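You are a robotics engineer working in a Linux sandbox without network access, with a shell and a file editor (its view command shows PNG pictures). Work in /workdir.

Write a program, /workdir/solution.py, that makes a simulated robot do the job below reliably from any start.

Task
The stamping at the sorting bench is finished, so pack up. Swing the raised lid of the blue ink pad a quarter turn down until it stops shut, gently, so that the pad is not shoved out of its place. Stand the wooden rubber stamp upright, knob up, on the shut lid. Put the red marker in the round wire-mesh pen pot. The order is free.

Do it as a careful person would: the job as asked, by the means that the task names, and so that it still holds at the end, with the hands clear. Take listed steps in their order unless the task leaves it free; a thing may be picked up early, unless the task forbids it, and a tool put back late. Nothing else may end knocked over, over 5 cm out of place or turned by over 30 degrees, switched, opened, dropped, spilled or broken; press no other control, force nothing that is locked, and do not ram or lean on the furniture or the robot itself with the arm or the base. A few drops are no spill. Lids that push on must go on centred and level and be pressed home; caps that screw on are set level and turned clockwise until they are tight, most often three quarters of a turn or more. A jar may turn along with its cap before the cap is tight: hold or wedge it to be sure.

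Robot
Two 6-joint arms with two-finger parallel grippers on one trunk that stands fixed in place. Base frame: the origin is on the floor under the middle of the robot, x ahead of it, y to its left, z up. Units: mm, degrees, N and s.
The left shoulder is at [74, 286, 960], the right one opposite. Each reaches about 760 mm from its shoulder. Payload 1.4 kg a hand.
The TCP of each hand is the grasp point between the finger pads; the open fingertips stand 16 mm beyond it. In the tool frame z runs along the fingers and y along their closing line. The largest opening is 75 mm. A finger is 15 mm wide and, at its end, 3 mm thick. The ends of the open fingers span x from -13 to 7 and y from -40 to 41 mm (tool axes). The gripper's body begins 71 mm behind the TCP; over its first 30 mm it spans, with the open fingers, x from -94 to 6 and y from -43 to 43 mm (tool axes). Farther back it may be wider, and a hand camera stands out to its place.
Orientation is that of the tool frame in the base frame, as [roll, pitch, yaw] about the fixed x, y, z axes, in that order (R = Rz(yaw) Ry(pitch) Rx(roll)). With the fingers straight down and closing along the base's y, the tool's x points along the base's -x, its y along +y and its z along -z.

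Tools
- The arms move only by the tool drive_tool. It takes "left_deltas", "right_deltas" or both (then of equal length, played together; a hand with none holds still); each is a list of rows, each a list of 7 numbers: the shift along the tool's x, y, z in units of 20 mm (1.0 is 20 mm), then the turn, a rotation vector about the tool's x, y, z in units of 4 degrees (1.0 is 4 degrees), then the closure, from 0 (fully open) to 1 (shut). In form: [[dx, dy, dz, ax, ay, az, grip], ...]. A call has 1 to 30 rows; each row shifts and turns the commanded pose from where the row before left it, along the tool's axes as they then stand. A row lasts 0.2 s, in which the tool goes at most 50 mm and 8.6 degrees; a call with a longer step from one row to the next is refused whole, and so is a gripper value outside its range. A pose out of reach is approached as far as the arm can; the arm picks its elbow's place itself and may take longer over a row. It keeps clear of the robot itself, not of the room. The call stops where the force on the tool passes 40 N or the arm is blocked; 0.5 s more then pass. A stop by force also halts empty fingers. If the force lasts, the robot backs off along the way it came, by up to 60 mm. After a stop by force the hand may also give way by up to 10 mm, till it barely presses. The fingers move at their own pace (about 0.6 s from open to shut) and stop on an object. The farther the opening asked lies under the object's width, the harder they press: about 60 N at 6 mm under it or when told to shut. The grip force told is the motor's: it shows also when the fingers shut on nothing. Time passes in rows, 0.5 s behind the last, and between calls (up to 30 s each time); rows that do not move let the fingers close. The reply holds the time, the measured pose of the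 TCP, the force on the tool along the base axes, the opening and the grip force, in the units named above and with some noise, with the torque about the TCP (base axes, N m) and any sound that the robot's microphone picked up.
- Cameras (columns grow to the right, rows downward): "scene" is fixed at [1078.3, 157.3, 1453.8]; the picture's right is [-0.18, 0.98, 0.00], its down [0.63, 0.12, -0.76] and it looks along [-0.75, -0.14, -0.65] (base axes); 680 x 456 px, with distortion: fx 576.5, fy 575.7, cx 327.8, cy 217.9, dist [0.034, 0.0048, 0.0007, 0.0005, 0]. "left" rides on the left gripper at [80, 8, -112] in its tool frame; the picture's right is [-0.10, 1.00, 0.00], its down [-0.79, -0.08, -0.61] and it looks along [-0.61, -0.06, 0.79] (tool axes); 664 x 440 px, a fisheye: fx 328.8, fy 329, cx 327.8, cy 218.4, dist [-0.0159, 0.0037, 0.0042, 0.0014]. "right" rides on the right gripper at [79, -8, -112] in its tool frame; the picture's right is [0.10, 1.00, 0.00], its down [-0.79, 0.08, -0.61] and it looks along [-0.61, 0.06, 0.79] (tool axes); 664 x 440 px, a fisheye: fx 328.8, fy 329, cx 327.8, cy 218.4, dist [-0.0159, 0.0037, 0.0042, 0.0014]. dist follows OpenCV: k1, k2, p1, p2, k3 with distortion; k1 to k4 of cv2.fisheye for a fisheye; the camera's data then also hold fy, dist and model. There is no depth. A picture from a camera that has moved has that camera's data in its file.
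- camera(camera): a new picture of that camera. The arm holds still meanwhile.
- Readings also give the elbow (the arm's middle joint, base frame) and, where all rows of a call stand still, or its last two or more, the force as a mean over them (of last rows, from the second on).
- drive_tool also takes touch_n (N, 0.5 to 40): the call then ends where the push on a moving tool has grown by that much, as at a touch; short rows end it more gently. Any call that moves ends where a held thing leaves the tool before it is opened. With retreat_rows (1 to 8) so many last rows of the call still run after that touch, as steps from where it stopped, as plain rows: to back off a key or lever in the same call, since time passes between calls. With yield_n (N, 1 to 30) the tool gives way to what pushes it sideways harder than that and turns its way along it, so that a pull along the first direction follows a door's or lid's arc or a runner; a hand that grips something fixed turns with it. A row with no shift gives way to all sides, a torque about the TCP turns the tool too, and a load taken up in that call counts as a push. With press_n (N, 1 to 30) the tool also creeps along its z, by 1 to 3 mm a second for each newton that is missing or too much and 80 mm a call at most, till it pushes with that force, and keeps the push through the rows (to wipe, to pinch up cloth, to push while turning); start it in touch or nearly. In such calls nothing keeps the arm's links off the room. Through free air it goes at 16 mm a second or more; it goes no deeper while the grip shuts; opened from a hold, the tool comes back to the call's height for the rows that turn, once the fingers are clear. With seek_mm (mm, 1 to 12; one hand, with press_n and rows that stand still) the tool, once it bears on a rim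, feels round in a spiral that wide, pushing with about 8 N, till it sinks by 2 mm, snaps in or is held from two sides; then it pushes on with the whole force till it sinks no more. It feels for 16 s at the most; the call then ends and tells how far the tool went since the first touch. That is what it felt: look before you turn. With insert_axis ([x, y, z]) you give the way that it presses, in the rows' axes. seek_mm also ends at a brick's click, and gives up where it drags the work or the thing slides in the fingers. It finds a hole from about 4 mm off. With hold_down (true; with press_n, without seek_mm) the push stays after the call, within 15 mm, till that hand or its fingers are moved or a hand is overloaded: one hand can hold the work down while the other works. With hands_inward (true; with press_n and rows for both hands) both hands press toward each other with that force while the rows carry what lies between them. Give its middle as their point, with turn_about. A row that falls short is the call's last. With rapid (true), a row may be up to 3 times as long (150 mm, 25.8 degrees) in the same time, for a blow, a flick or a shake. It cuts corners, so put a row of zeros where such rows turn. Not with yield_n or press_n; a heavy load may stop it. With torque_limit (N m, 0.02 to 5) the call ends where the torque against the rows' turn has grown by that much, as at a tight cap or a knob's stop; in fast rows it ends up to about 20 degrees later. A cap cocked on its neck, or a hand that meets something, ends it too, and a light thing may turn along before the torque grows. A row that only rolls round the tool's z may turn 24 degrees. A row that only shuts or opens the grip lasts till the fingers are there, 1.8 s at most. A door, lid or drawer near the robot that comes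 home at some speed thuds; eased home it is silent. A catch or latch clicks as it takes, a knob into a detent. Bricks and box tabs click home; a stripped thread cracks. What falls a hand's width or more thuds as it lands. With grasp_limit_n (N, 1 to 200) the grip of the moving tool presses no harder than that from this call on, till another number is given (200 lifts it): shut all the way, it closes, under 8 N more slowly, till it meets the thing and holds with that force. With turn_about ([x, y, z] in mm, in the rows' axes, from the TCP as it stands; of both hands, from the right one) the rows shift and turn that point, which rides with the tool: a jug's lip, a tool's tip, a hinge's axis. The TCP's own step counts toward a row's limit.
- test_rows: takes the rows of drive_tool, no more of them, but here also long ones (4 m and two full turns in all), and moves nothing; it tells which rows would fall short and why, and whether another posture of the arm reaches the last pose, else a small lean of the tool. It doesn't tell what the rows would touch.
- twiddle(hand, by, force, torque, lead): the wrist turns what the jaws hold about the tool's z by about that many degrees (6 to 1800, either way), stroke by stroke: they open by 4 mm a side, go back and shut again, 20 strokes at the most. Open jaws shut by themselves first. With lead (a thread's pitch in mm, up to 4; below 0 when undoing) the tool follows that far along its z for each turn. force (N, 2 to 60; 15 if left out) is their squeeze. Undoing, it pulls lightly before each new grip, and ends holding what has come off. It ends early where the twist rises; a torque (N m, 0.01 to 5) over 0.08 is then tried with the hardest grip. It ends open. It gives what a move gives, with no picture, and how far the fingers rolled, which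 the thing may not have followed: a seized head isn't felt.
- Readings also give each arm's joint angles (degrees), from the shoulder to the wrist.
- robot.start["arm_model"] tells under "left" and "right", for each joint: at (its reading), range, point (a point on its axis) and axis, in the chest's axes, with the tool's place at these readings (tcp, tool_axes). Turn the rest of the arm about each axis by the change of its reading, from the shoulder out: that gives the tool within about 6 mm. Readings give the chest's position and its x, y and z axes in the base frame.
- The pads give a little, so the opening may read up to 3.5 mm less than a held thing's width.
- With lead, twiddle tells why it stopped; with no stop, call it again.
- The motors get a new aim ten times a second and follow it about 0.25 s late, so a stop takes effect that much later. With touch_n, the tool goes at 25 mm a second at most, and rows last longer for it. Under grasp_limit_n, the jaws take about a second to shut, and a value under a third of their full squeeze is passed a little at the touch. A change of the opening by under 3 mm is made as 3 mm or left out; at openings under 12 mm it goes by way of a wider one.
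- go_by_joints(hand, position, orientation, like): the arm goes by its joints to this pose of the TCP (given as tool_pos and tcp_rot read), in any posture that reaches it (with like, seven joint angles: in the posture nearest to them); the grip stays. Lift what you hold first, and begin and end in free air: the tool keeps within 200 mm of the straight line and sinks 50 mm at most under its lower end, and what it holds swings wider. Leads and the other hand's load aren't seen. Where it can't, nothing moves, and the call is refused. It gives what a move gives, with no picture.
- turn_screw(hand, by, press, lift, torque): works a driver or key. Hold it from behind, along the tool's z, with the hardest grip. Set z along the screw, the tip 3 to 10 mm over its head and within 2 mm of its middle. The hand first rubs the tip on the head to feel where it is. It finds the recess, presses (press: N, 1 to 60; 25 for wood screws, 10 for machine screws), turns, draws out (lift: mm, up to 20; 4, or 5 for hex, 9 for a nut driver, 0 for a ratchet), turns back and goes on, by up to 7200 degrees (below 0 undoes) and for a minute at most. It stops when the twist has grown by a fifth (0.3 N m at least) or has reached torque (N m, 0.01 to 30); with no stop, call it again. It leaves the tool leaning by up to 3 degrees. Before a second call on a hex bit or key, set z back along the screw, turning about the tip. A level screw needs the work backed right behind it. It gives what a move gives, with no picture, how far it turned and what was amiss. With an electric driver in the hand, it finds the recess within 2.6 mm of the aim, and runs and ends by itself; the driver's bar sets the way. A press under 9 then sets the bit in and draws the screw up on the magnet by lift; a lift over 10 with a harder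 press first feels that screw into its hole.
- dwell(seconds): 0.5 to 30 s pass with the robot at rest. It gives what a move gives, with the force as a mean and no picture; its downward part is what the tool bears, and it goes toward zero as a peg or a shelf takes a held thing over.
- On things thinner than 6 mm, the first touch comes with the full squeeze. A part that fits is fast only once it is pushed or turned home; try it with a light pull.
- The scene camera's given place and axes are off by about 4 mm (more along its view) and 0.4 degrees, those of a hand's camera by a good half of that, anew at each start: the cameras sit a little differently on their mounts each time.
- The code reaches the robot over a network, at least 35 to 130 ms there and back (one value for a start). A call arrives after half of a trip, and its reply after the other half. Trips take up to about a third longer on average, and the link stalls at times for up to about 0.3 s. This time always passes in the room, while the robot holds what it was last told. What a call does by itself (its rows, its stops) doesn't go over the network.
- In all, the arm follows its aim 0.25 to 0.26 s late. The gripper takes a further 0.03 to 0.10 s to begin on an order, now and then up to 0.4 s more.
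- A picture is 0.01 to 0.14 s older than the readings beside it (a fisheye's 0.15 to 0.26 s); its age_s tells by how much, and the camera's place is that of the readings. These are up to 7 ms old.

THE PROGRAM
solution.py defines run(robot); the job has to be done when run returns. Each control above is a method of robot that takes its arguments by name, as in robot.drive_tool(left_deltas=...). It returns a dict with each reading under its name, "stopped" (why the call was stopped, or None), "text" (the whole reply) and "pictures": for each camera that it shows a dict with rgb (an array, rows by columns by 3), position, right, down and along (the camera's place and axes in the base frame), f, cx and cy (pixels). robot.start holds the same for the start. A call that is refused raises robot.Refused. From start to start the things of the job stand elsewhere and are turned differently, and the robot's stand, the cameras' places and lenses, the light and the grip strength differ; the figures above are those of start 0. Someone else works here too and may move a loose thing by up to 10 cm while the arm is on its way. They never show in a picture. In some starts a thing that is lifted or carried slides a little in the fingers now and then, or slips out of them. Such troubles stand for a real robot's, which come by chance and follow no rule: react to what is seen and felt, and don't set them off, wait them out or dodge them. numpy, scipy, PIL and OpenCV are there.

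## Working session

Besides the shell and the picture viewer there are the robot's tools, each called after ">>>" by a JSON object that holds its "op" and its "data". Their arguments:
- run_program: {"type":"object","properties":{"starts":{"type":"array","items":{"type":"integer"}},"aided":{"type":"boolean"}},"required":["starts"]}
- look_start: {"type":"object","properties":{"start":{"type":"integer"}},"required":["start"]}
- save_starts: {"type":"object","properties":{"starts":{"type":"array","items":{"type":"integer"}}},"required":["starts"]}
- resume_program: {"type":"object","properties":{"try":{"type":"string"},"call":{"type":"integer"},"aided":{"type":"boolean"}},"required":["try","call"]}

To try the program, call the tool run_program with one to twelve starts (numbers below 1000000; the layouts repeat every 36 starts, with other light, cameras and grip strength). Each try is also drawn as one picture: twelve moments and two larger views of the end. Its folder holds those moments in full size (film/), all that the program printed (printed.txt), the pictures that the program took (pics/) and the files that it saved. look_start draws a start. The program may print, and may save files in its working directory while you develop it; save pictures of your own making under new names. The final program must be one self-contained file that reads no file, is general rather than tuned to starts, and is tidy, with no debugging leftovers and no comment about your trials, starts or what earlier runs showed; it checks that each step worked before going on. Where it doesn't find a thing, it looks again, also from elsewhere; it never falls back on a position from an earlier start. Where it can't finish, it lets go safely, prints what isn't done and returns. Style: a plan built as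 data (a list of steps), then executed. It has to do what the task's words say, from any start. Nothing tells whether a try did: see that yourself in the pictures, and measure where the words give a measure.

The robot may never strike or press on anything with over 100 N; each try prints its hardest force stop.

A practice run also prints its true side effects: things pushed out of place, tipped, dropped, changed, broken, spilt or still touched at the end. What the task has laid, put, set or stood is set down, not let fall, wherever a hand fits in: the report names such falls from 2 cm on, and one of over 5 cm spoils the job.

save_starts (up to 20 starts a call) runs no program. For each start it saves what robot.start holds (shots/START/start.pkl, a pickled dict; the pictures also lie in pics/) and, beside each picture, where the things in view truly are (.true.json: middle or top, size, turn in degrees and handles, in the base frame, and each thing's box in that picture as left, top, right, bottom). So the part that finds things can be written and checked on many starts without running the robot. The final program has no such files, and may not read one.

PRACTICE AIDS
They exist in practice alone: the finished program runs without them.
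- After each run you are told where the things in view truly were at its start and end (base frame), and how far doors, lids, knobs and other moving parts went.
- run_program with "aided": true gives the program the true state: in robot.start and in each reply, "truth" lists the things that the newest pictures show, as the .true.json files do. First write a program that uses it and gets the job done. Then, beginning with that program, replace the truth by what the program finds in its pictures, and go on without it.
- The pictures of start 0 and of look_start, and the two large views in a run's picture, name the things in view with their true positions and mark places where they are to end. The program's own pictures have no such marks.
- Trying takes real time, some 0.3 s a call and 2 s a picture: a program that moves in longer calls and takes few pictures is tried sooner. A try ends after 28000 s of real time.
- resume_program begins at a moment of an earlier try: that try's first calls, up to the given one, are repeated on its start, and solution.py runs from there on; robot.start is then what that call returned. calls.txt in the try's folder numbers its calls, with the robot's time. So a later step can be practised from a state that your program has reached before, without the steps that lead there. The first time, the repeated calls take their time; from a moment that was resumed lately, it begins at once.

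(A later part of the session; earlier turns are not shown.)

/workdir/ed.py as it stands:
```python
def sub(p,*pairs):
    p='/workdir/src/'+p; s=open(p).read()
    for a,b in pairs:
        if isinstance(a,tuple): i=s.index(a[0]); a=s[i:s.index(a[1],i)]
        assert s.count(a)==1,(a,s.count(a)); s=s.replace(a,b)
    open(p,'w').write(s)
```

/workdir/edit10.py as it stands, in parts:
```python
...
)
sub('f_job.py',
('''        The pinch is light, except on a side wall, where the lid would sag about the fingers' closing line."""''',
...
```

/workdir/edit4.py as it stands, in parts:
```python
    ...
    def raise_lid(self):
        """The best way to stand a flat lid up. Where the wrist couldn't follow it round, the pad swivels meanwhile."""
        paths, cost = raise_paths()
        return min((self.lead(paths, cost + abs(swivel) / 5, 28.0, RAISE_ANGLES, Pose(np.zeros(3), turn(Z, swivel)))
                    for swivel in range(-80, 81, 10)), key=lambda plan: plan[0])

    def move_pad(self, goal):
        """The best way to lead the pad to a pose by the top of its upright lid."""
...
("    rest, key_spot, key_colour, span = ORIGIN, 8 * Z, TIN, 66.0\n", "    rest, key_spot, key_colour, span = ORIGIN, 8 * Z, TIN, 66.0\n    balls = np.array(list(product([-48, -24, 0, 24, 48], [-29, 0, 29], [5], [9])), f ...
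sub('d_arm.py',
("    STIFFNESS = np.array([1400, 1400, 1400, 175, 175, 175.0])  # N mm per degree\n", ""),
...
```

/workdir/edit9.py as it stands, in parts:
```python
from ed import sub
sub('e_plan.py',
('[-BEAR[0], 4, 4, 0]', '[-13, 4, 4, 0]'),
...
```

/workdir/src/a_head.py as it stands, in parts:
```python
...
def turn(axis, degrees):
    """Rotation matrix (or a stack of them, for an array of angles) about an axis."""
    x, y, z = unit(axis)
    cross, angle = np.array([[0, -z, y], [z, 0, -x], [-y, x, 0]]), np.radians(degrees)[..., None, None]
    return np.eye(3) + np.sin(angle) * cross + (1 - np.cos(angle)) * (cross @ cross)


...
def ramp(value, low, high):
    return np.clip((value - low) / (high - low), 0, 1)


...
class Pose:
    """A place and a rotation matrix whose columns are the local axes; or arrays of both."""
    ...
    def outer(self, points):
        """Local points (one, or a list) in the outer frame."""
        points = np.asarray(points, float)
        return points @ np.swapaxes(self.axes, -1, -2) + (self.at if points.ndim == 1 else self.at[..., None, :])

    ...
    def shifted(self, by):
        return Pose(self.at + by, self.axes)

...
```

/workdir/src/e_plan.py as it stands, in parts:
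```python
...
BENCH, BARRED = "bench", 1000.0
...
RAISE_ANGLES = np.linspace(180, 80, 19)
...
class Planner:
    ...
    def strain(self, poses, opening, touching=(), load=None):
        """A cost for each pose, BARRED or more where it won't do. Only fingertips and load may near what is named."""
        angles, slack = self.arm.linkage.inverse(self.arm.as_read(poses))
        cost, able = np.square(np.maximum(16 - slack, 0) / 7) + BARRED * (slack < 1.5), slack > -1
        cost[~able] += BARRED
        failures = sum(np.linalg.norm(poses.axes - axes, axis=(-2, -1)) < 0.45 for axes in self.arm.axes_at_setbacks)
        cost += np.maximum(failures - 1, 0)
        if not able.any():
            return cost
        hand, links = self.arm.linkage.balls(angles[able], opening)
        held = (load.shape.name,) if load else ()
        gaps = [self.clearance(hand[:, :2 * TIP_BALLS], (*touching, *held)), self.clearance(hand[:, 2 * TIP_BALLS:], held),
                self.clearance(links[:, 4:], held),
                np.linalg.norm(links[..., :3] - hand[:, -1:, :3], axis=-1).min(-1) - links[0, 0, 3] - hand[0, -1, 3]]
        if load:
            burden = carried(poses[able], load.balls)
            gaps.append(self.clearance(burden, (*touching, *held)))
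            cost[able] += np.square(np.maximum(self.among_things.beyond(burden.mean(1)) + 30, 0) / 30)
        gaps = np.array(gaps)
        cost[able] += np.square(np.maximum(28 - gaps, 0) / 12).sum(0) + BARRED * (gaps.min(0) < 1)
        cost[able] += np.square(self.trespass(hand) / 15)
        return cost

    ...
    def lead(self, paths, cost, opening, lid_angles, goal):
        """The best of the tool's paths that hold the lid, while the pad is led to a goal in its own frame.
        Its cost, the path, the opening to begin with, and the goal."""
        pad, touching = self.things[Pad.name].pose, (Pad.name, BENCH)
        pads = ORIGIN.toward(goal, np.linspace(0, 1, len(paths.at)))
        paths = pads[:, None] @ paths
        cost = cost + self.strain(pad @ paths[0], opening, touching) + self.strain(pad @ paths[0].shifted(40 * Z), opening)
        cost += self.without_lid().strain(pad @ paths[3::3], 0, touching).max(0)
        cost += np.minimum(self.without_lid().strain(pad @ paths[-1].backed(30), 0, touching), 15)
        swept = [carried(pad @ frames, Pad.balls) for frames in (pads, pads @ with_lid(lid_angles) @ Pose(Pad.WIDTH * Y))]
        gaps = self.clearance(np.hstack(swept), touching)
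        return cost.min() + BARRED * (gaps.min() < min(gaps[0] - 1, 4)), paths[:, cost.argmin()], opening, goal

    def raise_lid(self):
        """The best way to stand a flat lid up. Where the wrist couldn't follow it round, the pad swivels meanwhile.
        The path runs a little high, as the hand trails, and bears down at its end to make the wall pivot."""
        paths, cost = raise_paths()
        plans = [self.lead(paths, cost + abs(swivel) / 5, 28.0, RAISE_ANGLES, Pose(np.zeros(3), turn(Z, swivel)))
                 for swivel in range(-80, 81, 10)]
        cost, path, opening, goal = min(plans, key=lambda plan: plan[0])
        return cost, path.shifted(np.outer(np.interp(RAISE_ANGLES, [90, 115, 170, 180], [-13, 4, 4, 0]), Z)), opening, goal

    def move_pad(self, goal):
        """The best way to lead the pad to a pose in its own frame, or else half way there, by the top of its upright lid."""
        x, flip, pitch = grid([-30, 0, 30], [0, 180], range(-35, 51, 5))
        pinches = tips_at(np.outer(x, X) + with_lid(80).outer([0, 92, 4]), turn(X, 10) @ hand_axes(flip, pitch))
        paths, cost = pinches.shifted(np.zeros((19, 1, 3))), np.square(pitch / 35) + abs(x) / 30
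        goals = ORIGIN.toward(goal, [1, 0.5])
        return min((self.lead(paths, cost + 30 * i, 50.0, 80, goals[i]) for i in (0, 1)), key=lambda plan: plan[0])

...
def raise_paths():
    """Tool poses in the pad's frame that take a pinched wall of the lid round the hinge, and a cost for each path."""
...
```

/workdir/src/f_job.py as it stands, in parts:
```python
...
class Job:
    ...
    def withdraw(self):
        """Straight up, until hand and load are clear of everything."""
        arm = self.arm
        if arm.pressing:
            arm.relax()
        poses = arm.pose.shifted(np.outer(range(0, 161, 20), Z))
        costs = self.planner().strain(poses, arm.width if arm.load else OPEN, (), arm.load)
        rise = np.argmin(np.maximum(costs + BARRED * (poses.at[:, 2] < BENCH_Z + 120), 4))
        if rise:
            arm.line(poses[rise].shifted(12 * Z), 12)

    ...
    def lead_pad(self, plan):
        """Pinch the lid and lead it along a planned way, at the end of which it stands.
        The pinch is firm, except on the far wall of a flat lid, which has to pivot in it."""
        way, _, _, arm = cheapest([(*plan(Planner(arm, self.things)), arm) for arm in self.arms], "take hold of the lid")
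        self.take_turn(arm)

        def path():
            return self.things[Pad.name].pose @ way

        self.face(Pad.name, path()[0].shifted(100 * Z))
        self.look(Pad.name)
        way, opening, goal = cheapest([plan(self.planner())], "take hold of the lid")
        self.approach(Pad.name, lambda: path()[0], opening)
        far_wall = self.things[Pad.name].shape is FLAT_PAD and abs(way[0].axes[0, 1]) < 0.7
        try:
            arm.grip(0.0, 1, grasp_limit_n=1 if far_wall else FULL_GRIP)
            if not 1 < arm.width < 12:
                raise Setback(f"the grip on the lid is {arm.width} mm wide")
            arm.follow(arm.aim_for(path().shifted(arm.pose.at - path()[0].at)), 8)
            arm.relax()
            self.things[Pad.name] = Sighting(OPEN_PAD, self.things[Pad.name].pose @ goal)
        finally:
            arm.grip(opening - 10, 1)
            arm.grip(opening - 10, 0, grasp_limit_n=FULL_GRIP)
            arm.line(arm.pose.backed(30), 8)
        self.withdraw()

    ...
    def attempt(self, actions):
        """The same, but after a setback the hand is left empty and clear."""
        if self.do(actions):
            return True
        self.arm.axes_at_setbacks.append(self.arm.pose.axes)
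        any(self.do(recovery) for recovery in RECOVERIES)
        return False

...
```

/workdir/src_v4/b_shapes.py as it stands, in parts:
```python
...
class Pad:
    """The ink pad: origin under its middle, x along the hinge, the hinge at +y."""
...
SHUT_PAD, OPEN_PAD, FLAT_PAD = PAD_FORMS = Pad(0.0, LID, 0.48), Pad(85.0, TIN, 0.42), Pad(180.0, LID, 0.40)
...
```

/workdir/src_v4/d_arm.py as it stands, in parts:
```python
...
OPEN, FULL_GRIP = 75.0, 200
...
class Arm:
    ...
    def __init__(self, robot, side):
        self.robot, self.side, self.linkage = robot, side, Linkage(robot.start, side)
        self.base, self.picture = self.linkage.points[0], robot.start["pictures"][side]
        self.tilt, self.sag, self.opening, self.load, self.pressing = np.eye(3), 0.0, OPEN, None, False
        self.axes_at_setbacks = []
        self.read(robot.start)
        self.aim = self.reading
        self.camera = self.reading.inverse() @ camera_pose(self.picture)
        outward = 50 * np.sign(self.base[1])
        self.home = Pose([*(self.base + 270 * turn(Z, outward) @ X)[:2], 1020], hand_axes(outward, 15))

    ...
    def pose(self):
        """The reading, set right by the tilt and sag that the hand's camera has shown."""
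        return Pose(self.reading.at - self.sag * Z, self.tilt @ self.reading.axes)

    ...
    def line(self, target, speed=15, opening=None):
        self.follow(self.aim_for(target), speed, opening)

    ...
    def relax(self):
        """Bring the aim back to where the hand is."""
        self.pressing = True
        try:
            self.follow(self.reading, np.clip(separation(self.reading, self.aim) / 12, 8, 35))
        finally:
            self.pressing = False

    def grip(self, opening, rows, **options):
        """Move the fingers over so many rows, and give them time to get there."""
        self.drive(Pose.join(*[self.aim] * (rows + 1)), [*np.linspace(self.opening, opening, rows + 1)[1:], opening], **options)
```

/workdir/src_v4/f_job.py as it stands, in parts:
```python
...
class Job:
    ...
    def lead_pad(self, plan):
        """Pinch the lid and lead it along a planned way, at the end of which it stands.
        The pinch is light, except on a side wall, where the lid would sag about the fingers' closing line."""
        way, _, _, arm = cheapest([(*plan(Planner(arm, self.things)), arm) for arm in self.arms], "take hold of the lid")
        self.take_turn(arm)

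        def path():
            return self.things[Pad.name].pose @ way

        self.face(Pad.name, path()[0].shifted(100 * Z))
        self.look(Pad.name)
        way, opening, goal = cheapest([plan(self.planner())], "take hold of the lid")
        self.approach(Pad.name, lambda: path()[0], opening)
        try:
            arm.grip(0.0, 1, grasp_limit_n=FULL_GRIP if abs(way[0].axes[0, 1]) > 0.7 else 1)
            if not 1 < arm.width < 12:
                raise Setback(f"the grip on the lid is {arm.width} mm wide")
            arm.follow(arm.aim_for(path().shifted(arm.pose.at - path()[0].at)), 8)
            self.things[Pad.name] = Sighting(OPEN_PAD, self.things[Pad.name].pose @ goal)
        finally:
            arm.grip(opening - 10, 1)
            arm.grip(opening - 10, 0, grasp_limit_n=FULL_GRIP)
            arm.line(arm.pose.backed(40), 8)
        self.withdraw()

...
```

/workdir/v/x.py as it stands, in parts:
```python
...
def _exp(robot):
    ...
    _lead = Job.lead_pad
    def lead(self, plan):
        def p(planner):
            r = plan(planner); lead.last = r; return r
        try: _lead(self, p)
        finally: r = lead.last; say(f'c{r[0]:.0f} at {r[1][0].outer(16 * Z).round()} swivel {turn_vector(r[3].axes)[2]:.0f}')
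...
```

>>> {"op": "run_program", "data": {"starts": [5,24,0,16,20,41], "aided": true}}

```text
start 5: the program ran to its end; ended at 51 s after 15 calls; force stops 0; side effects: none; picture: runs/062_start5/film.png
truly, at the start (base frame, mm): ink pad lid middle [490.0, -53.0, 764.0], turned to 85.0 degrees (shut 0.0, open 180.0); rubber stamp middle [374.0, -112.0, 759.0], turned 70.0 degrees; ink pad middle [527.0, -40.0, 726.0], turned 109.0 degrees; red marker middle [515.0, 55.0, 727.0], turned -90.0 degrees; pen pot middle [574.0, 161.0, 769.0], turned 133.0 degrees; marker cap middle [581.0, 55.0, 727.0], turned -90.0 degrees
truly, at the end (base frame, mm): ink pad lid middle [409.0, -84.0, 734.0], turned to 160.9 degrees (shut 0.0, open 180.0); rubber stamp middle [370.0, -113.0, 759.0], turned 69.0 degrees; ink pad middle [479.0, -62.0, 726.0], turned 107.0 degrees; red marker middle [515.0, 55.0, 727.0], turned -90.0 degrees; pen pot middle [574.0, 161.0, 769.0], turned 133.0 degrees
truly, parts that move: ink pad lid turns from 0 (shut) to 180 (open) degrees: 85 at the start, 78.4 to 160.9 on the way, 160.9 at the end
not flat 160.9

start 24: the program ran to its end; ended at 213 s after 110 calls; force stops 0; side effects: none; picture: runs/062_start24/film.png
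truly, at the start (base frame, mm): ink pad lid middle [565.0, -71.0, 764.0], turned to 85.0 degrees (shut 0.0, open 180.0); rubber stamp middle [440.0, -207.0, 759.0], turned -170.0 degrees; ink pad middle [562.0, -110.0, 726.0], turned -5.0 degrees; red marker middle [615.0, 55.0, 727.0], turned -90.0 degrees; pen pot middle [470.0, 274.0, 769.0], turned -116.0 degrees
truly, at the end (base frame, mm): ink pad lid middle [546.0, -13.0, 723.0], turned to 180.0 degrees (shut 0.0, open 180.0); rubber stamp middle [440.0, -207.0, 759.0], turned -170.0 degrees; ink pad middle [551.0, -86.0, 726.0], turned 3.0 degrees; red marker middle [615.0, 55.0, 727.0], turned -90.0 degrees; pen pot middle [470.0, 274.0, 769.0], turned -116.0 degrees; marker cap middle [681.0, 55.0, 727.0], turned -90.0 degrees; oblong clear tub middle [849.0, -9.0, 754.0], turned -92.0 degrees
truly, parts that move: ink pad lid turns from 0 (shut) to 180 (open) degrees: 85 at the start, 85 to 180 on the way, 180 at the end
c15 at [-34. 106.   6.] swivel -20 # 38 left lid 180.0 pad [-4.  4.] 13.0
#38 t80 setback: the left arm stopped short: stopped in row 26 (left hand): the held thing left the tool; the commanded pose is now the measured one
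#43 t91 setback: the lid is not seen to be shut
c23 at [-34. 106.   6.] swivel -40 # 69 left lid 180.0 pad [-10.  10.] 13.0
#69 t138 setback: the left arm stopped short: stopped in row 26 (left hand): the held thing left the tool; the commanded pose is now the measured one
#74 t149 setback: the lid is not seen to be shut
c24 at [-34. 106.   6.] swivel -50 # 100 left lid 180.0 pad [-13.  22.] 8.0
#100 t197 setback: the left arm stopped short: stopped in row 28 (left hand): the held thing left the tool; the commanded pose is now the measured one
#105 t208 setback: the lid is not seen to be shut
end # 105 left lid 180.0 pad [-13.  22.] 8.0

start 0: the program ran to its end; ended at 200 s after 107 calls; force stops 0; side effects: none; picture: runs/062_start0/film.png
truly, at the start (base frame, mm): ink pad lid middle [424.0, -157.0, 764.0], turned to 85.0 degrees (shut 0.0, open 180.0); rubber stamp middle [567.0, -231.0, 759.0], turned 124.0 degrees; ink pad middle [463.0, -162.0, 726.0], turned 83.0 degrees; red marker middle [565.0, 55.0, 727.0], turned -90.0 degrees; pen pot middle [427.0, 309.0, 769.0], turned -148.0 degrees
truly, at the end (base frame, mm): ink pad lid middle [479.0, -153.0, 733.0], turned to -0.0 degrees (shut 0.0, open 180.0); rubber stamp middle [567.0, -231.0, 759.0], turned 124.0 degrees; ink pad middle [479.0, -153.0, 726.0], turned 84.0 degrees; red marker middle [565.0, 55.0, 727.0], turned -90.0 degrees; pen pot middle [427.0, 309.0, 769.0], turned -148.0 degrees; marker cap middle [631.0, 55.0, 727.0], turned -90.0 degrees; oblong clear tub middle [799.0, -9.0, 754.0], turned -92.0 degrees
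truly, parts that move: ink pad lid turns from 0 (shut) to 180 (open) degrees: 85 at the start, -0 to 180 on the way, -0 at the end
c16 at [  0. 106.   6.] swivel 50 # 45 left lid 79.8 pad [-4.  6.] 36.0
c1 at [ 0. 30. 64.] swivel -36 # 74 right lid 89.4 pad [ 10. -13.] 1.0
end # 103 right lid -0.0 pad [ 11. -16.] 1.0

start 16: the program ran to its end; ended at 180 s after 94 calls; force stops 0; side effects: none; picture: runs/062_start16/film.png
truly, at the start (base frame, mm): ink pad lid middle [546.0, -148.0, 764.0], turned to 85.0 degrees (shut 0.0, open 180.0); rubber stamp middle [427.0, -262.0, 759.0], turned 146.0 degrees; ink pad middle [572.0, -119.0, 726.0], turned 138.0 degrees; red marker middle [565.0, 55.0, 727.0], turned -90.0 degrees; pen pot middle [448.0, 184.0, 769.0], turned -180.0 degrees
truly, at the end (base frame, mm): ink pad lid middle [576.0, -125.0, 733.0], turned to -0.0 degrees (shut 0.0, open 180.0); rubber stamp middle [427.0, -262.0, 759.0], turned 146.0 degrees; ink pad middle [576.0, -125.0, 726.0], turned 138.0 degrees; red marker middle [565.0, 55.0, 727.0], turned -90.0 degrees; pen pot middle [448.0, 184.0, 769.0], turned -180.0 degrees; marker cap middle [631.0, 55.0, 727.0], turned -90.0 degrees; large black button middle [749.0, -6.0, 730.0], turned -14.0 degrees; oblong clear tub middle [799.0, -9.0, 754.0], turned -92.0 degrees; oblong transfer offcut middle [800.0, -277.0, 725.0], its own corners [[785.0, -252.0, 724.0], [787.0, -304.0, 724.0], [815.0, -303.0, 724.0], [813.0, -251.0, 724.0]], 100% lying open; extra large white button middle [750.0, 58.0, 730.0], turned -73.0 degrees; cut-out transfer middle [823.0, -261.0, 725.0], its own corners [[796.0, -236.0, 724.0], [797.0, -285.0, 726.0], [849.0, -267.0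, 724.0], [849.0, -254.0, 724.0]], 100% lying open; pointed transfer offcut middle [836.0, -311.0, 724.0], its own corners [[821.0, -301.0, 724.0], [821.0, -301.0, 724.0], [847.0, -323.0, 724.0], [850.0, -302.0, 724.0]], 100% lying open; coral bowl middle [964.0, -161.0, 763.0], turned -90.0 degrees; blank grey slip middle [793.0, -493.0, 731.0], its own corners [[781.0, -466.0, 730.0], [784.0, -521.0, 730.0], [805.0, -520.0, 730.0], [802.0, -465.0, 729.0]], 100% lying open
truly, parts that move: ink pad lid turns from 0 (shut) to 180 (open) degrees: 85 at the start, -0 to 180 on the way, -0 at the end
c16 at [ 34. 106.   5.] swivel 40 # 36 left lid 86.0 pad [-4. 10.] 28.0
c1 at [ 0. 30. 68.] swivel -27 # 61 right lid 84.2 pad [-7.  0.] 0.0
end # 90 right lid -0.0 pad [-7.  0.] 0.0

start 20: the program ran to its end; ended at 181 s after 103 calls; force stops 0; side effects: none; picture: runs/062_start20/film.png
truly, at the start (base frame, mm): ink pad lid middle [297.0, -400.0, 764.0], turned to 85.0 degrees (shut 0.0, open 180.0); rubber stamp middle [166.0, -522.0, 759.0], turned 46.0 degrees; ink pad middle [277.0, -433.0, 726.0], turned -32.0 degrees; red marker middle [403.0, -325.0, 727.0], turned -135.0 degrees; pen pot middle [453.0, -42.0, 769.0], turned -102.0 degrees; marker cap middle [450.0, -372.0, 727.0], turned -135.0 degrees; oblong clear tub middle [523.0, -536.0, 754.0], turned -137.0 degrees
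truly, at the end (base frame, mm): ink pad lid middle [269.0, -429.0, 733.0], turned to -0.0 degrees (shut 0.0, open 180.0); rubber stamp middle [166.0, -522.0, 759.0], turned 46.0 degrees; ink pad middle [269.0, -429.0, 726.0], turned -31.0 degrees; red marker middle [403.0, -326.0, 727.0], turned -135.0 degrees; pen pot middle [453.0, -42.0, 769.0], turned -102.0 degrees; marker cap middle [450.0, -373.0, 727.0], turned -135.0 degrees; oblong clear tub middle [523.0, -536.0, 754.0], turned -137.0 degrees; oblong transfer offcut middle [335.0, -727.0, 725.0], its own corners [[342.0, -698.0, 724.0], [307.0, -736.0, 724.0], [327.0, -755.0, 724.0], [363.0, -717.0, 724.0]], 100% lying open; cut-out transfer middle [363.0, -731.0, 725.0], its own corners [[361.0, -695.0, 724.0], [327.0, -730.0, 726.0], [376.0, -753.0, 724.0], [385.0, -744.0, 724.0]], 100% lying open; pointed transfer offcut middle [337.0, -776.0, 724.0], its own corners [[333.0, -758.0, 724.0], [333.0, -758.0, 724.0], [335.0, -792.0, 724.0], [352.0, -779.0, 724.0]], 100% lying open; coral bowl middle [533.0, -760.0, 763.0], turned -135.0 degrees; yellow paper scrap middle [684.0, -440.0, 724.0], its own corners [[680.0, -431.0, 724.0], [676.0, -445.0, 724.0], [688.0, -449.0, 724.0], [691.0, -434.0, 724.0]], 100% lying open
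truly, parts that move: ink pad lid turns from 0 (shut) to 180 (open) degrees: 85 at the start, -0 to 180 on the way, -0 at the end
c32 at [54. 82.  6.] swivel -20 # 39 right lid 74.6 pad [ 5. 15.] -22.0
c0 at [ 0. 30. 65.] swivel 24 # 47 right lid 74.6 pad [ 5. 15.] -22.0
#47 t90 setback: the rubber stamp has been moved
c1 at [ 0. 30. 65.] swivel 24 # 68 right lid 68.9 pad [-10.  -1.] 1.0
end # 98 right lid -0.0 pad [-9. -1.] 1.0

start 41: the program ran to its end; ended at 481 s after 243 calls; force stops 0; side effects: none; picture: runs/062_start41/film.png
truly, at the start (base frame, mm): ink pad lid middle [490.0, -53.0, 764.0], turned to 85.0 degrees (shut 0.0, open 180.0); rubber stamp middle [374.0, -112.0, 759.0], turned 70.0 degrees; ink pad middle [527.0, -40.0, 726.0], turned 109.0 degrees; red marker middle [515.0, 55.0, 727.0], turned -90.0 degrees; pen pot middle [574.0, 161.0, 769.0], turned 133.0 degrees; marker cap middle [581.0, 55.0, 727.0], turned -90.0 degrees
truly, at the end (base frame, mm): ink pad lid middle [526.0, -42.0, 733.0], turned to -0.0 degrees (shut 0.0, open 180.0); rubber stamp middle [374.0, -112.0, 759.0], turned 70.0 degrees; ink pad middle [526.0, -42.0, 726.0], turned 110.0 degrees; red marker middle [515.0, 55.0, 727.0], turned -90.0 degrees; pen pot middle [574.0, 161.0, 769.0], turned 133.0 degrees; marker cap middle [581.0, 55.0, 727.0], turned -90.0 degrees; oblong clear tub middle [749.0, -9.0, 754.0], turned -92.0 degrees; oblong transfer offcut middle [750.0, -277.0, 725.0], its own corners [[735.0, -252.0, 724.0], [737.0, -304.0, 724.0], [765.0, -303.0, 724.0], [763.0, -251.0, 724.0]], 100% lying open; cut-out transfer middle [774.0, -261.0, 725.0], its own corners [[747.0, -236.0, 724.0], [747.0, -285.0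, 726.0], [799.0, -267.0, 724.0], [799.0, -254.0, 724.0]], 100% lying open; yellow paper scrap middle [794.0, 172.0, 724.0], its own corners [[786.0, 176.0, 724.0], [793.0, 163.0, 724.0], [803.0, 169.0, 724.0], [796.0, 182.0, 724.0]], 100% lying open; pointed transfer offcut middle [786.0, -311.0, 724.0], its own corners [[771.0, -301.0, 724.0], [771.0, -301.0, 724.0], [797.0, -323.0, 724.0], [800.0, -302.0, 724.0]], 100% lying open; yellow paper scrap middle [831.0, 158.0, 724.0], its own corners [[828.0, 167.0, 724.0], [823.0, 153.0, 724.0], [834.0, 149.0, 724.0], [839.0, 163.0, 724.0]], 100% lying open; coral bowl middle [914.0, -161.0, 763.0], turned -90.0 degrees; peach lid middle [742.0, 278.0, 732.0], turned -90.0 degrees; low clear tub middle [925.0, -4.0, 750.0], turned -90.0 degrees; small blue button middle [872.0, 142.0, 729.0], turned -37.0 degrees
truly, parts that move: ink pad lid turns from 0 (shut) to 180 (open) degrees: 85 at the start, -0 to 180 on the way, -0 at the end
c20 at [ 34. 106.   5.] swivel 40 # 39 left lid 89.1 pad [-7.  4.] 28.0
c1 at [ 0. 30. 68.] swivel -27 # 68 left lid 180.0 pad [-7.  2.] 1.0
#75 t148 setback: the ink pad is not as it was thought to be
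#79 t159 setback: the lid is not seen to be shut
c20 at [ 34. 106.   5.] swivel 40 # 108 left lid 88.2 pad [-10.   5.] 30.0
c1 at [ 0. 30. 68.] swivel -30 # 139 left lid 180.0 pad [-6.  1.] 0.0
#146 t287 setback: the ink pad is not as it was thought to be
#150 t297 setback: the lid is not seen to be shut
c21 at [ 34. 106.   5.] swivel 50 # 181 left lid 88.5 pad [-11.  -1.] 37.0
c1 at [ 0. 30. 67.] swivel -37 # 205 left lid 80.3 pad [-2.  1.] 1.0
end # 235 right lid -0.0 pad [-2.  1.] 1.0
```

```bash
cd /workdir; export OMP_NUM_THREADS=1 OPENBLAS_NUM_THREADS=1; python show.py 062:41 moves 42 67 | cut -c1-200; python show.py 062:24 moves 12 37 | cut -c1-220; python show.py 062:24 finds 10 28 | grep -v scene | grep again | cut -c1-160; grep -l "held thing left" runs/05*/printed.txt
```

```text
42 96.5 l 22 lead_pad/face/travel [437.7, -19.4, 903.6] lag [0.4, 2.9, 4.6] 0.6 F [2, -1, 0] w 74.5  
45 103.3 l 4 approach/travel/grip [437.7, -19.7, 903.4] lag [0.4, 2.6, 4.4] 0.5 F [-1, 0, 1] w 49.5  
46 105.2 l 4 lead_pad/approach/travel [490.3, -73.0, 857.8] lag [1.7, 3.0, 6.2] 0.9 F [-9, 7, -1] w 49.5  
49 109.4 l 3 lead_pad/approach/settle [488.1, -75.3, 827.3] lag [-2.4, 2.3, 5.4] 0.6 F [-7, 6, 2] w 49.5  
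52 113.6 l 2 lead_pad/approach/settle [491.8, -75.0, 813.2] lag [-1.4, -0.9, 4.1] 0.4 F [3, -3, 1] w 49.5  
53 114.4 l 1 lead_pad/approach/settle [489.2, -72.8, 809.9] lag [-2.3, -2.0, -0.8] 0.2 F [4, -3, -1] w 49.5  
54 115.2 l 1 lead_pad/approach/settle [489.7, -70.3, 808.8] lag [-2.7, -0.7, -6.8] 0.7 F [2, -3, -1] w 49.5  
55 116.0 l 1 lead_pad/approach/settle [490.4, -71.2, 813.7] lag [-2.5, -0.3, -7.9] 0.8 F [8, -7, -3] w 49.5  
56 117.1 l 2 lead_pad/approach/settle [491.6, -72.0, 809.2] lag [-1.0, -0.7, 0.5] 0.1 F [4, -2, 1] w 49.5  
57 117.9 l 1 lead_pad/approach/settle [491.7, -72.4, 808.9] lag [0.6, -1.5, 8.6] 0.8 F [2, -1, 2] w 49.5  
58 118.7 l 1 lead_pad/approach/settle [489.2, -70.5, 796.8] lag [-0.3, -0.3, 4.6] 0.3 F [-2, 2, 2] w 49.5  
59 119.5 l 1 lead_pad/approach/settle [489.1, -71.3, 797.6] lag [-1.3, -0.0, 1.4] 0.2 F [-3, 2, -1] w 49.5  
60 120.3 l 1 lead_pad/approach/settle [490.0, -71.8, 797.8] lag [-1.4, -0.2, -1.6] 0.3 F [3, -3, -1] w 49.5  
61 121.1 l 1 lead_pad/approach/settle [489.9, -71.7, 797.9] lag [-1.7, -0.3, -4.5] 0.4 F [4, -3, -1] w 49.5  
62 122.5 l 2 do/lead_pad/grip [490.2, -71.3, 797.8] lag [-1.4, 0.1, -4.6] 0.5 F [3, -2, -1] w 7.0  
63 124.8 l 8 attempt/do/lead_pad [489.4, -50.1, 806.5] lag [-1.9, -0.2, 4.1] 0.5 F [-4, 2, 0] w 7.0  
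64 125.6 l 1 attempt/do/lead_pad [488.7, -50.0, 805.6] lag [-0.7, 0.1, -0.9] 0.1 F [-1, 0, 0] w 7.0  
65 126.8 l 2 do/lead_pad/grip [488.3, -50.5, 805.5] lag [-1.1, -0.4, -1.0] 0.1 F [0, 0, 0] w 39.8  
66 127.6 l 1 do/lead_pad/grip [488.3, -50.5, 805.6] lag [-1.1, -0.4, -0.9] 0.1 F [0, 0, 0] w 39.8  
67 129.2 l 5 attempt/do/lead_pad [485.6, -32.9, 824.3] lag [-0.9, -1.1, -5.8] 0.6 F [6, -4, -1] w 39.8  
12 39.0 l 23 lead_pad/face/travel [505.2, 3.6, 841.1] lag [-1.9, 3.2, 3.3] 0.8 F [-5, 5, 0] w 75.0  
15 47.2 l 4 approach/travel/grip [508.0, 2.0, 842.8] lag [0.9, 1.6, 5.0] 0.5 F [-2, 2, 2] w 27.9  
16 48.8 l 4 lead_pad/approach/travel [537.4, 19.4, 780.6] lag [0.5, -0.3, 5.6] 0.1 F [-5, 3, 1] w 27.9  
19 53.2 l 3 lead_pad/approach/settle [538.9, 18.2, 754.7] lag [2.2, -1.7, 7.6] 0.7 F [-3, 2, 3] w 27.9  
20 54.0 l 1 lead_pad/approach/settle [538.4, 19.0, 751.8] lag [3.7, -2.4, 7.4] 1.1 F [-1, 0, 2] w 27.9  
23 58.1 l 2 lead_pad/approach/lower [536.4, 20.0, 744.2] lag [2.2, -1.9, 7.8] 0.8 F [0, 0, 2] w 27.9  
24 59.2 l 2 lead_pad/approach/lower [535.8, 20.9, 736.5] lag [1.4, -0.8, 6.5] 0.5 F [-1, 0, 4] w 27.9  
25 60.0 l 1 lead_pad/approach/lower [534.8, 21.4, 731.3] lag [-0.2, 0.4, 5.2] 0.4 F [-2, 2, 2] w 27.9  
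26 60.8 l 1 lead_pad/approach/lower [534.2, 21.1, 726.2] lag [-1.8, 1.0, 3.1] 0.2 F [-3, 2, 2] w 27.9  
27 61.6 l 1 lead_pad/approach/lower [534.5, 20.4, 723.5] lag [-1.5, 0.3, 3.3] 0.2 F [-4, 2, 4] w 27.9  
28 62.4 l 1 lead_pad/approach/lower [535.4, 20.7, 721.1] lag [-0.5, 0.7, 3.9] 0.2 F [-1, 0, 1] w 27.9  
29 63.1 l 1 lead_pad/approach/lower [537.1, 19.5, 720.7] lag [1.2, -0.4, 6.5] 0.5 F [-6, 3, 4] w 27.9  
30 63.9 l 1 lead_pad/approach/lower [538.3, 18.7, 720.3] lag [2.5, -1.2, 9.1] 0.9 F [-3, 2, 3] w 27.9  
31 64.7 l 1 lead_pad/approach/lower [540.6, 16.6, 719.7] lag [4.8, -3.2, 11.5] 1.6 F [-6, 4, 4] w 27.9  
32 65.5 l 1 lead_pad/approach/lower [542.9, 15.2, 719.4] lag [7.2, -4.5, 14.2] 2.2 F [-4, 2, 3] w 27.9  
33 66.5 l 2 lead_pad/approach/lower [543.0, 15.6, 719.8] lag [7.3, -4.0, 3.4] 2.3 F [4, -2, -2] w 27.9  
34 70.3 l 2 raise_lid/lead_pad/grip [541.7, 14.5, 720.4] lag [6.0, -5.1, 4.0] 1.8 F [5, -3, 0] w 2.7  
35 76.9 l 26 do/raise_lid/lead_pad [534.7, -53.2, 770.5] lag [5.1, 3.4, 6.3] 1.1 F [3, -4, -3] w 0.0 stopped in row 26 (left hand): the held thing left the tool; the commanded pose is now the measured one {'stopped in ro
36 78.1 l 2 raise_lid/lead_pad/grip [534.8, -53.1, 769.6] lag [0.1, 0.1, -0.9] 0.1 F [3, -2, -2] w 18.1  
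37 78.8 l 1 raise_lid/lead_pad/grip [534.8, -53.1, 769.6] lag [0.1, 0.1, -0.9] 0.1 F [3, -3, -4] w 18.1  
14 left lead_pad/look again FLAT_PAD share 1.0 -> ('FLAT_PAD', [563, -93, 728], 0.6, 'tilt', 9.6, 'sag', -11.7) off 22 {} 
14 left lead_pad/look again MARKER share 1.0 -> ('MARKER', [638, 59, 727], 1.45, 'tilt', 0.0, 'sag', -0.0) off 20 {} 
18 left approach/confirm again FLAT_PAD share 1.0 -> ('FLAT_PAD', [560, -97, 728], 1.12, 'tilt', 1.9, 'sag', -6.5) off 5 {} 
22 left approach/confirm again FLAT_PAD share 0.19 -> None off None {} 
```

```bash
cd /workdir; export OMP_NUM_THREADS=1 OPENBLAS_NUM_THREADS=1; cat > edit11.py <<'E'
from ed import sub
sub('f_job.py',
('''        The pinch is firm, except on the far wall of a flat lid, which has to pivot in it."""''',
 '''        The pinch is light, except on a side wall, where the lid would sag about the fingers' closing line."""'''),
('''        far_wall = self.things[Pad.name].shape is FLAT_PAD and abs(way[0].axes[0, 1]) < 0.7
        try:
            arm.grip(0.0, 1, grasp_limit_n=1 if far_wall else FULL_GRIP)
''', '''        arm.relax()
        arm.shunned.append((arm.pose.axes, 4))
        try:
            arm.grip(0.0, 1, grasp_limit_n=FULL_GRIP if abs(way[0].axes[0, 1]) > 0.7 else 1)
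'''),
('self.arm.axes_at_setbacks.append(self.arm.pose.axes)', 'self.arm.shunned.append((self.arm.pose.axes, 1))'),
)
sub('d_arm.py', ('self.axes_at_setbacks = []', 'self.shunned = []  # Tool axes that have had their chance, each with a cost for using them again.'))
sub('e_plan.py',
(('        failures = sum(', '        if not able.any():'), '''        shunned = sum(price * (np.linalg.norm(poses.axes - axes, axis=(-2, -1)) < 0.45) for axes, price in self.arm.shunned)
        cost += np.maximum(shunned - 1, 0)
'''),
(('''        """The best way to stand a flat lid up.''', '    def move_pad('), '''        """The best way to stand a flat lid up. Where the wrist couldn't follow it round, the pad swivels meanwhile."""
        paths, cost = raise_paths()
        return min((self.lead(paths, cost + abs(swivel) / 5, 28.0, RAISE_ANGLES, Pose(np.zeros(3), turn(Z, swivel)), 15)
                    for swivel in range(-80, 81, 10)), key=lambda plan: plan[0])

'''),
('50.0, 80, goals[i])', '50.0, 80, goals[i], 9)'),
(('    def lead(self', '        pad, touching'), '''    def lead(self, paths, cost, opening, lid_angles, goal, sink):
        """The best of the tool's paths that hold the lid, while the pad is led to a goal in its own frame.
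        Its cost, the path, the opening to begin with, and the goal. The path's end sinks, to bear the pad onto the bench."""
'''),
('''        return cost.min() + BARRED * (gaps.min() < min(gaps[0] - 1, 4)), paths[:, cost.argmin()], opening, goal
''', '''        path = paths[:, cost.argmin()].shifted(np.outer(ramp(np.linspace(0, 1, len(pads.at)), 0.65, 0.9), -sink * Z))
        return cost.min() + BARRED * (gaps.min() < min(gaps[0] - 1, 4)), path, opening, goal
'''),
)
E
python edit11.py; sed -n '/def lead(self/,/def set_down/p' src/e_plan.py; cat exp4.py exp12.py exp18.py > v/x.py; ./mk.sh v/x.py; grep -l axes_at_setbacks *.py
```

```text
    def lead(self, paths, cost, opening, lid_angles, goal, sink):
        """The best of the tool's paths that hold the lid, while the pad is led to a goal in its own frame.
        Its cost, the path, the opening to begin with, and the goal. The path's end sinks, to bear the pad onto the bench."""
        pad, touching = self.things[Pad.name].pose, (Pad.name, BENCH)
        pads = ORIGIN.toward(goal, np.linspace(0, 1, len(paths.at)))
        paths = pads[:, None] @ paths
        cost = cost + self.strain(pad @ paths[0], opening, touching) + self.strain(pad @ paths[0].shifted(40 * Z), opening)
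        cost += self.without_lid().strain(pad @ paths[3::3], 0, touching).max(0)
        cost += np.minimum(self.without_lid().strain(pad @ paths[-1].backed(30), 0, touching), 15)
        swept = [carried(pad @ frames, Pad.balls) for frames in (pads, pads @ with_lid(lid_angles) @ Pose(Pad.WIDTH * Y))]
        gaps = self.clearance(np.hstack(swept), touching)
        path = paths[:, cost.argmin()].shifted(np.outer(ramp(np.linspace(0, 1, len(pads.at)), 0.65, 0.9), -sink * Z))
        return cost.min() + BARRED * (gaps.min() < min(gaps[0] - 1, 4)), path, opening, goal

    def raise_lid(self):
        """The best way to stand a flat lid up. Where the wrist couldn't follow it round, the pad swivels meanwhile."""
        paths, cost = raise_paths()
        return min((self.lead(paths, cost + abs(swivel) / 5, 28.0, RAISE_ANGLES, Pose(np.zeros(3), turn(Z, swivel)), 15)
                    for swivel in range(-80, 81, 10)), key=lambda plan: plan[0])

    def move_pad(self, goal):
        """The best way to lead the pad to a pose in its own frame, or else half way there, by the top of its upright lid."""
        x, flip, pitch = grid([-30, 0, 30], [0, 180], range(-35, 51, 5))
        pinches = tips_at(np.outer(x, X) + with_lid(80).outer([0, 92, 4]), turn(X, 10) @ hand_axes(flip, pitch))
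        paths, cost = pinches.shifted(np.zeros((19, 1, 3))), np.square(pitch / 35) + abs(x) / 30
        goals = ORIGIN.toward(goal, [1, 0.5])
        return min((self.lead(paths, cost + 30 * i, 50.0, 80, goals[i], 9) for i in (0, 1)), key=lambda plan: plan[0])

    def set_down(self, errand, load, as_held=False):
edit11.py
lib_old.py
```

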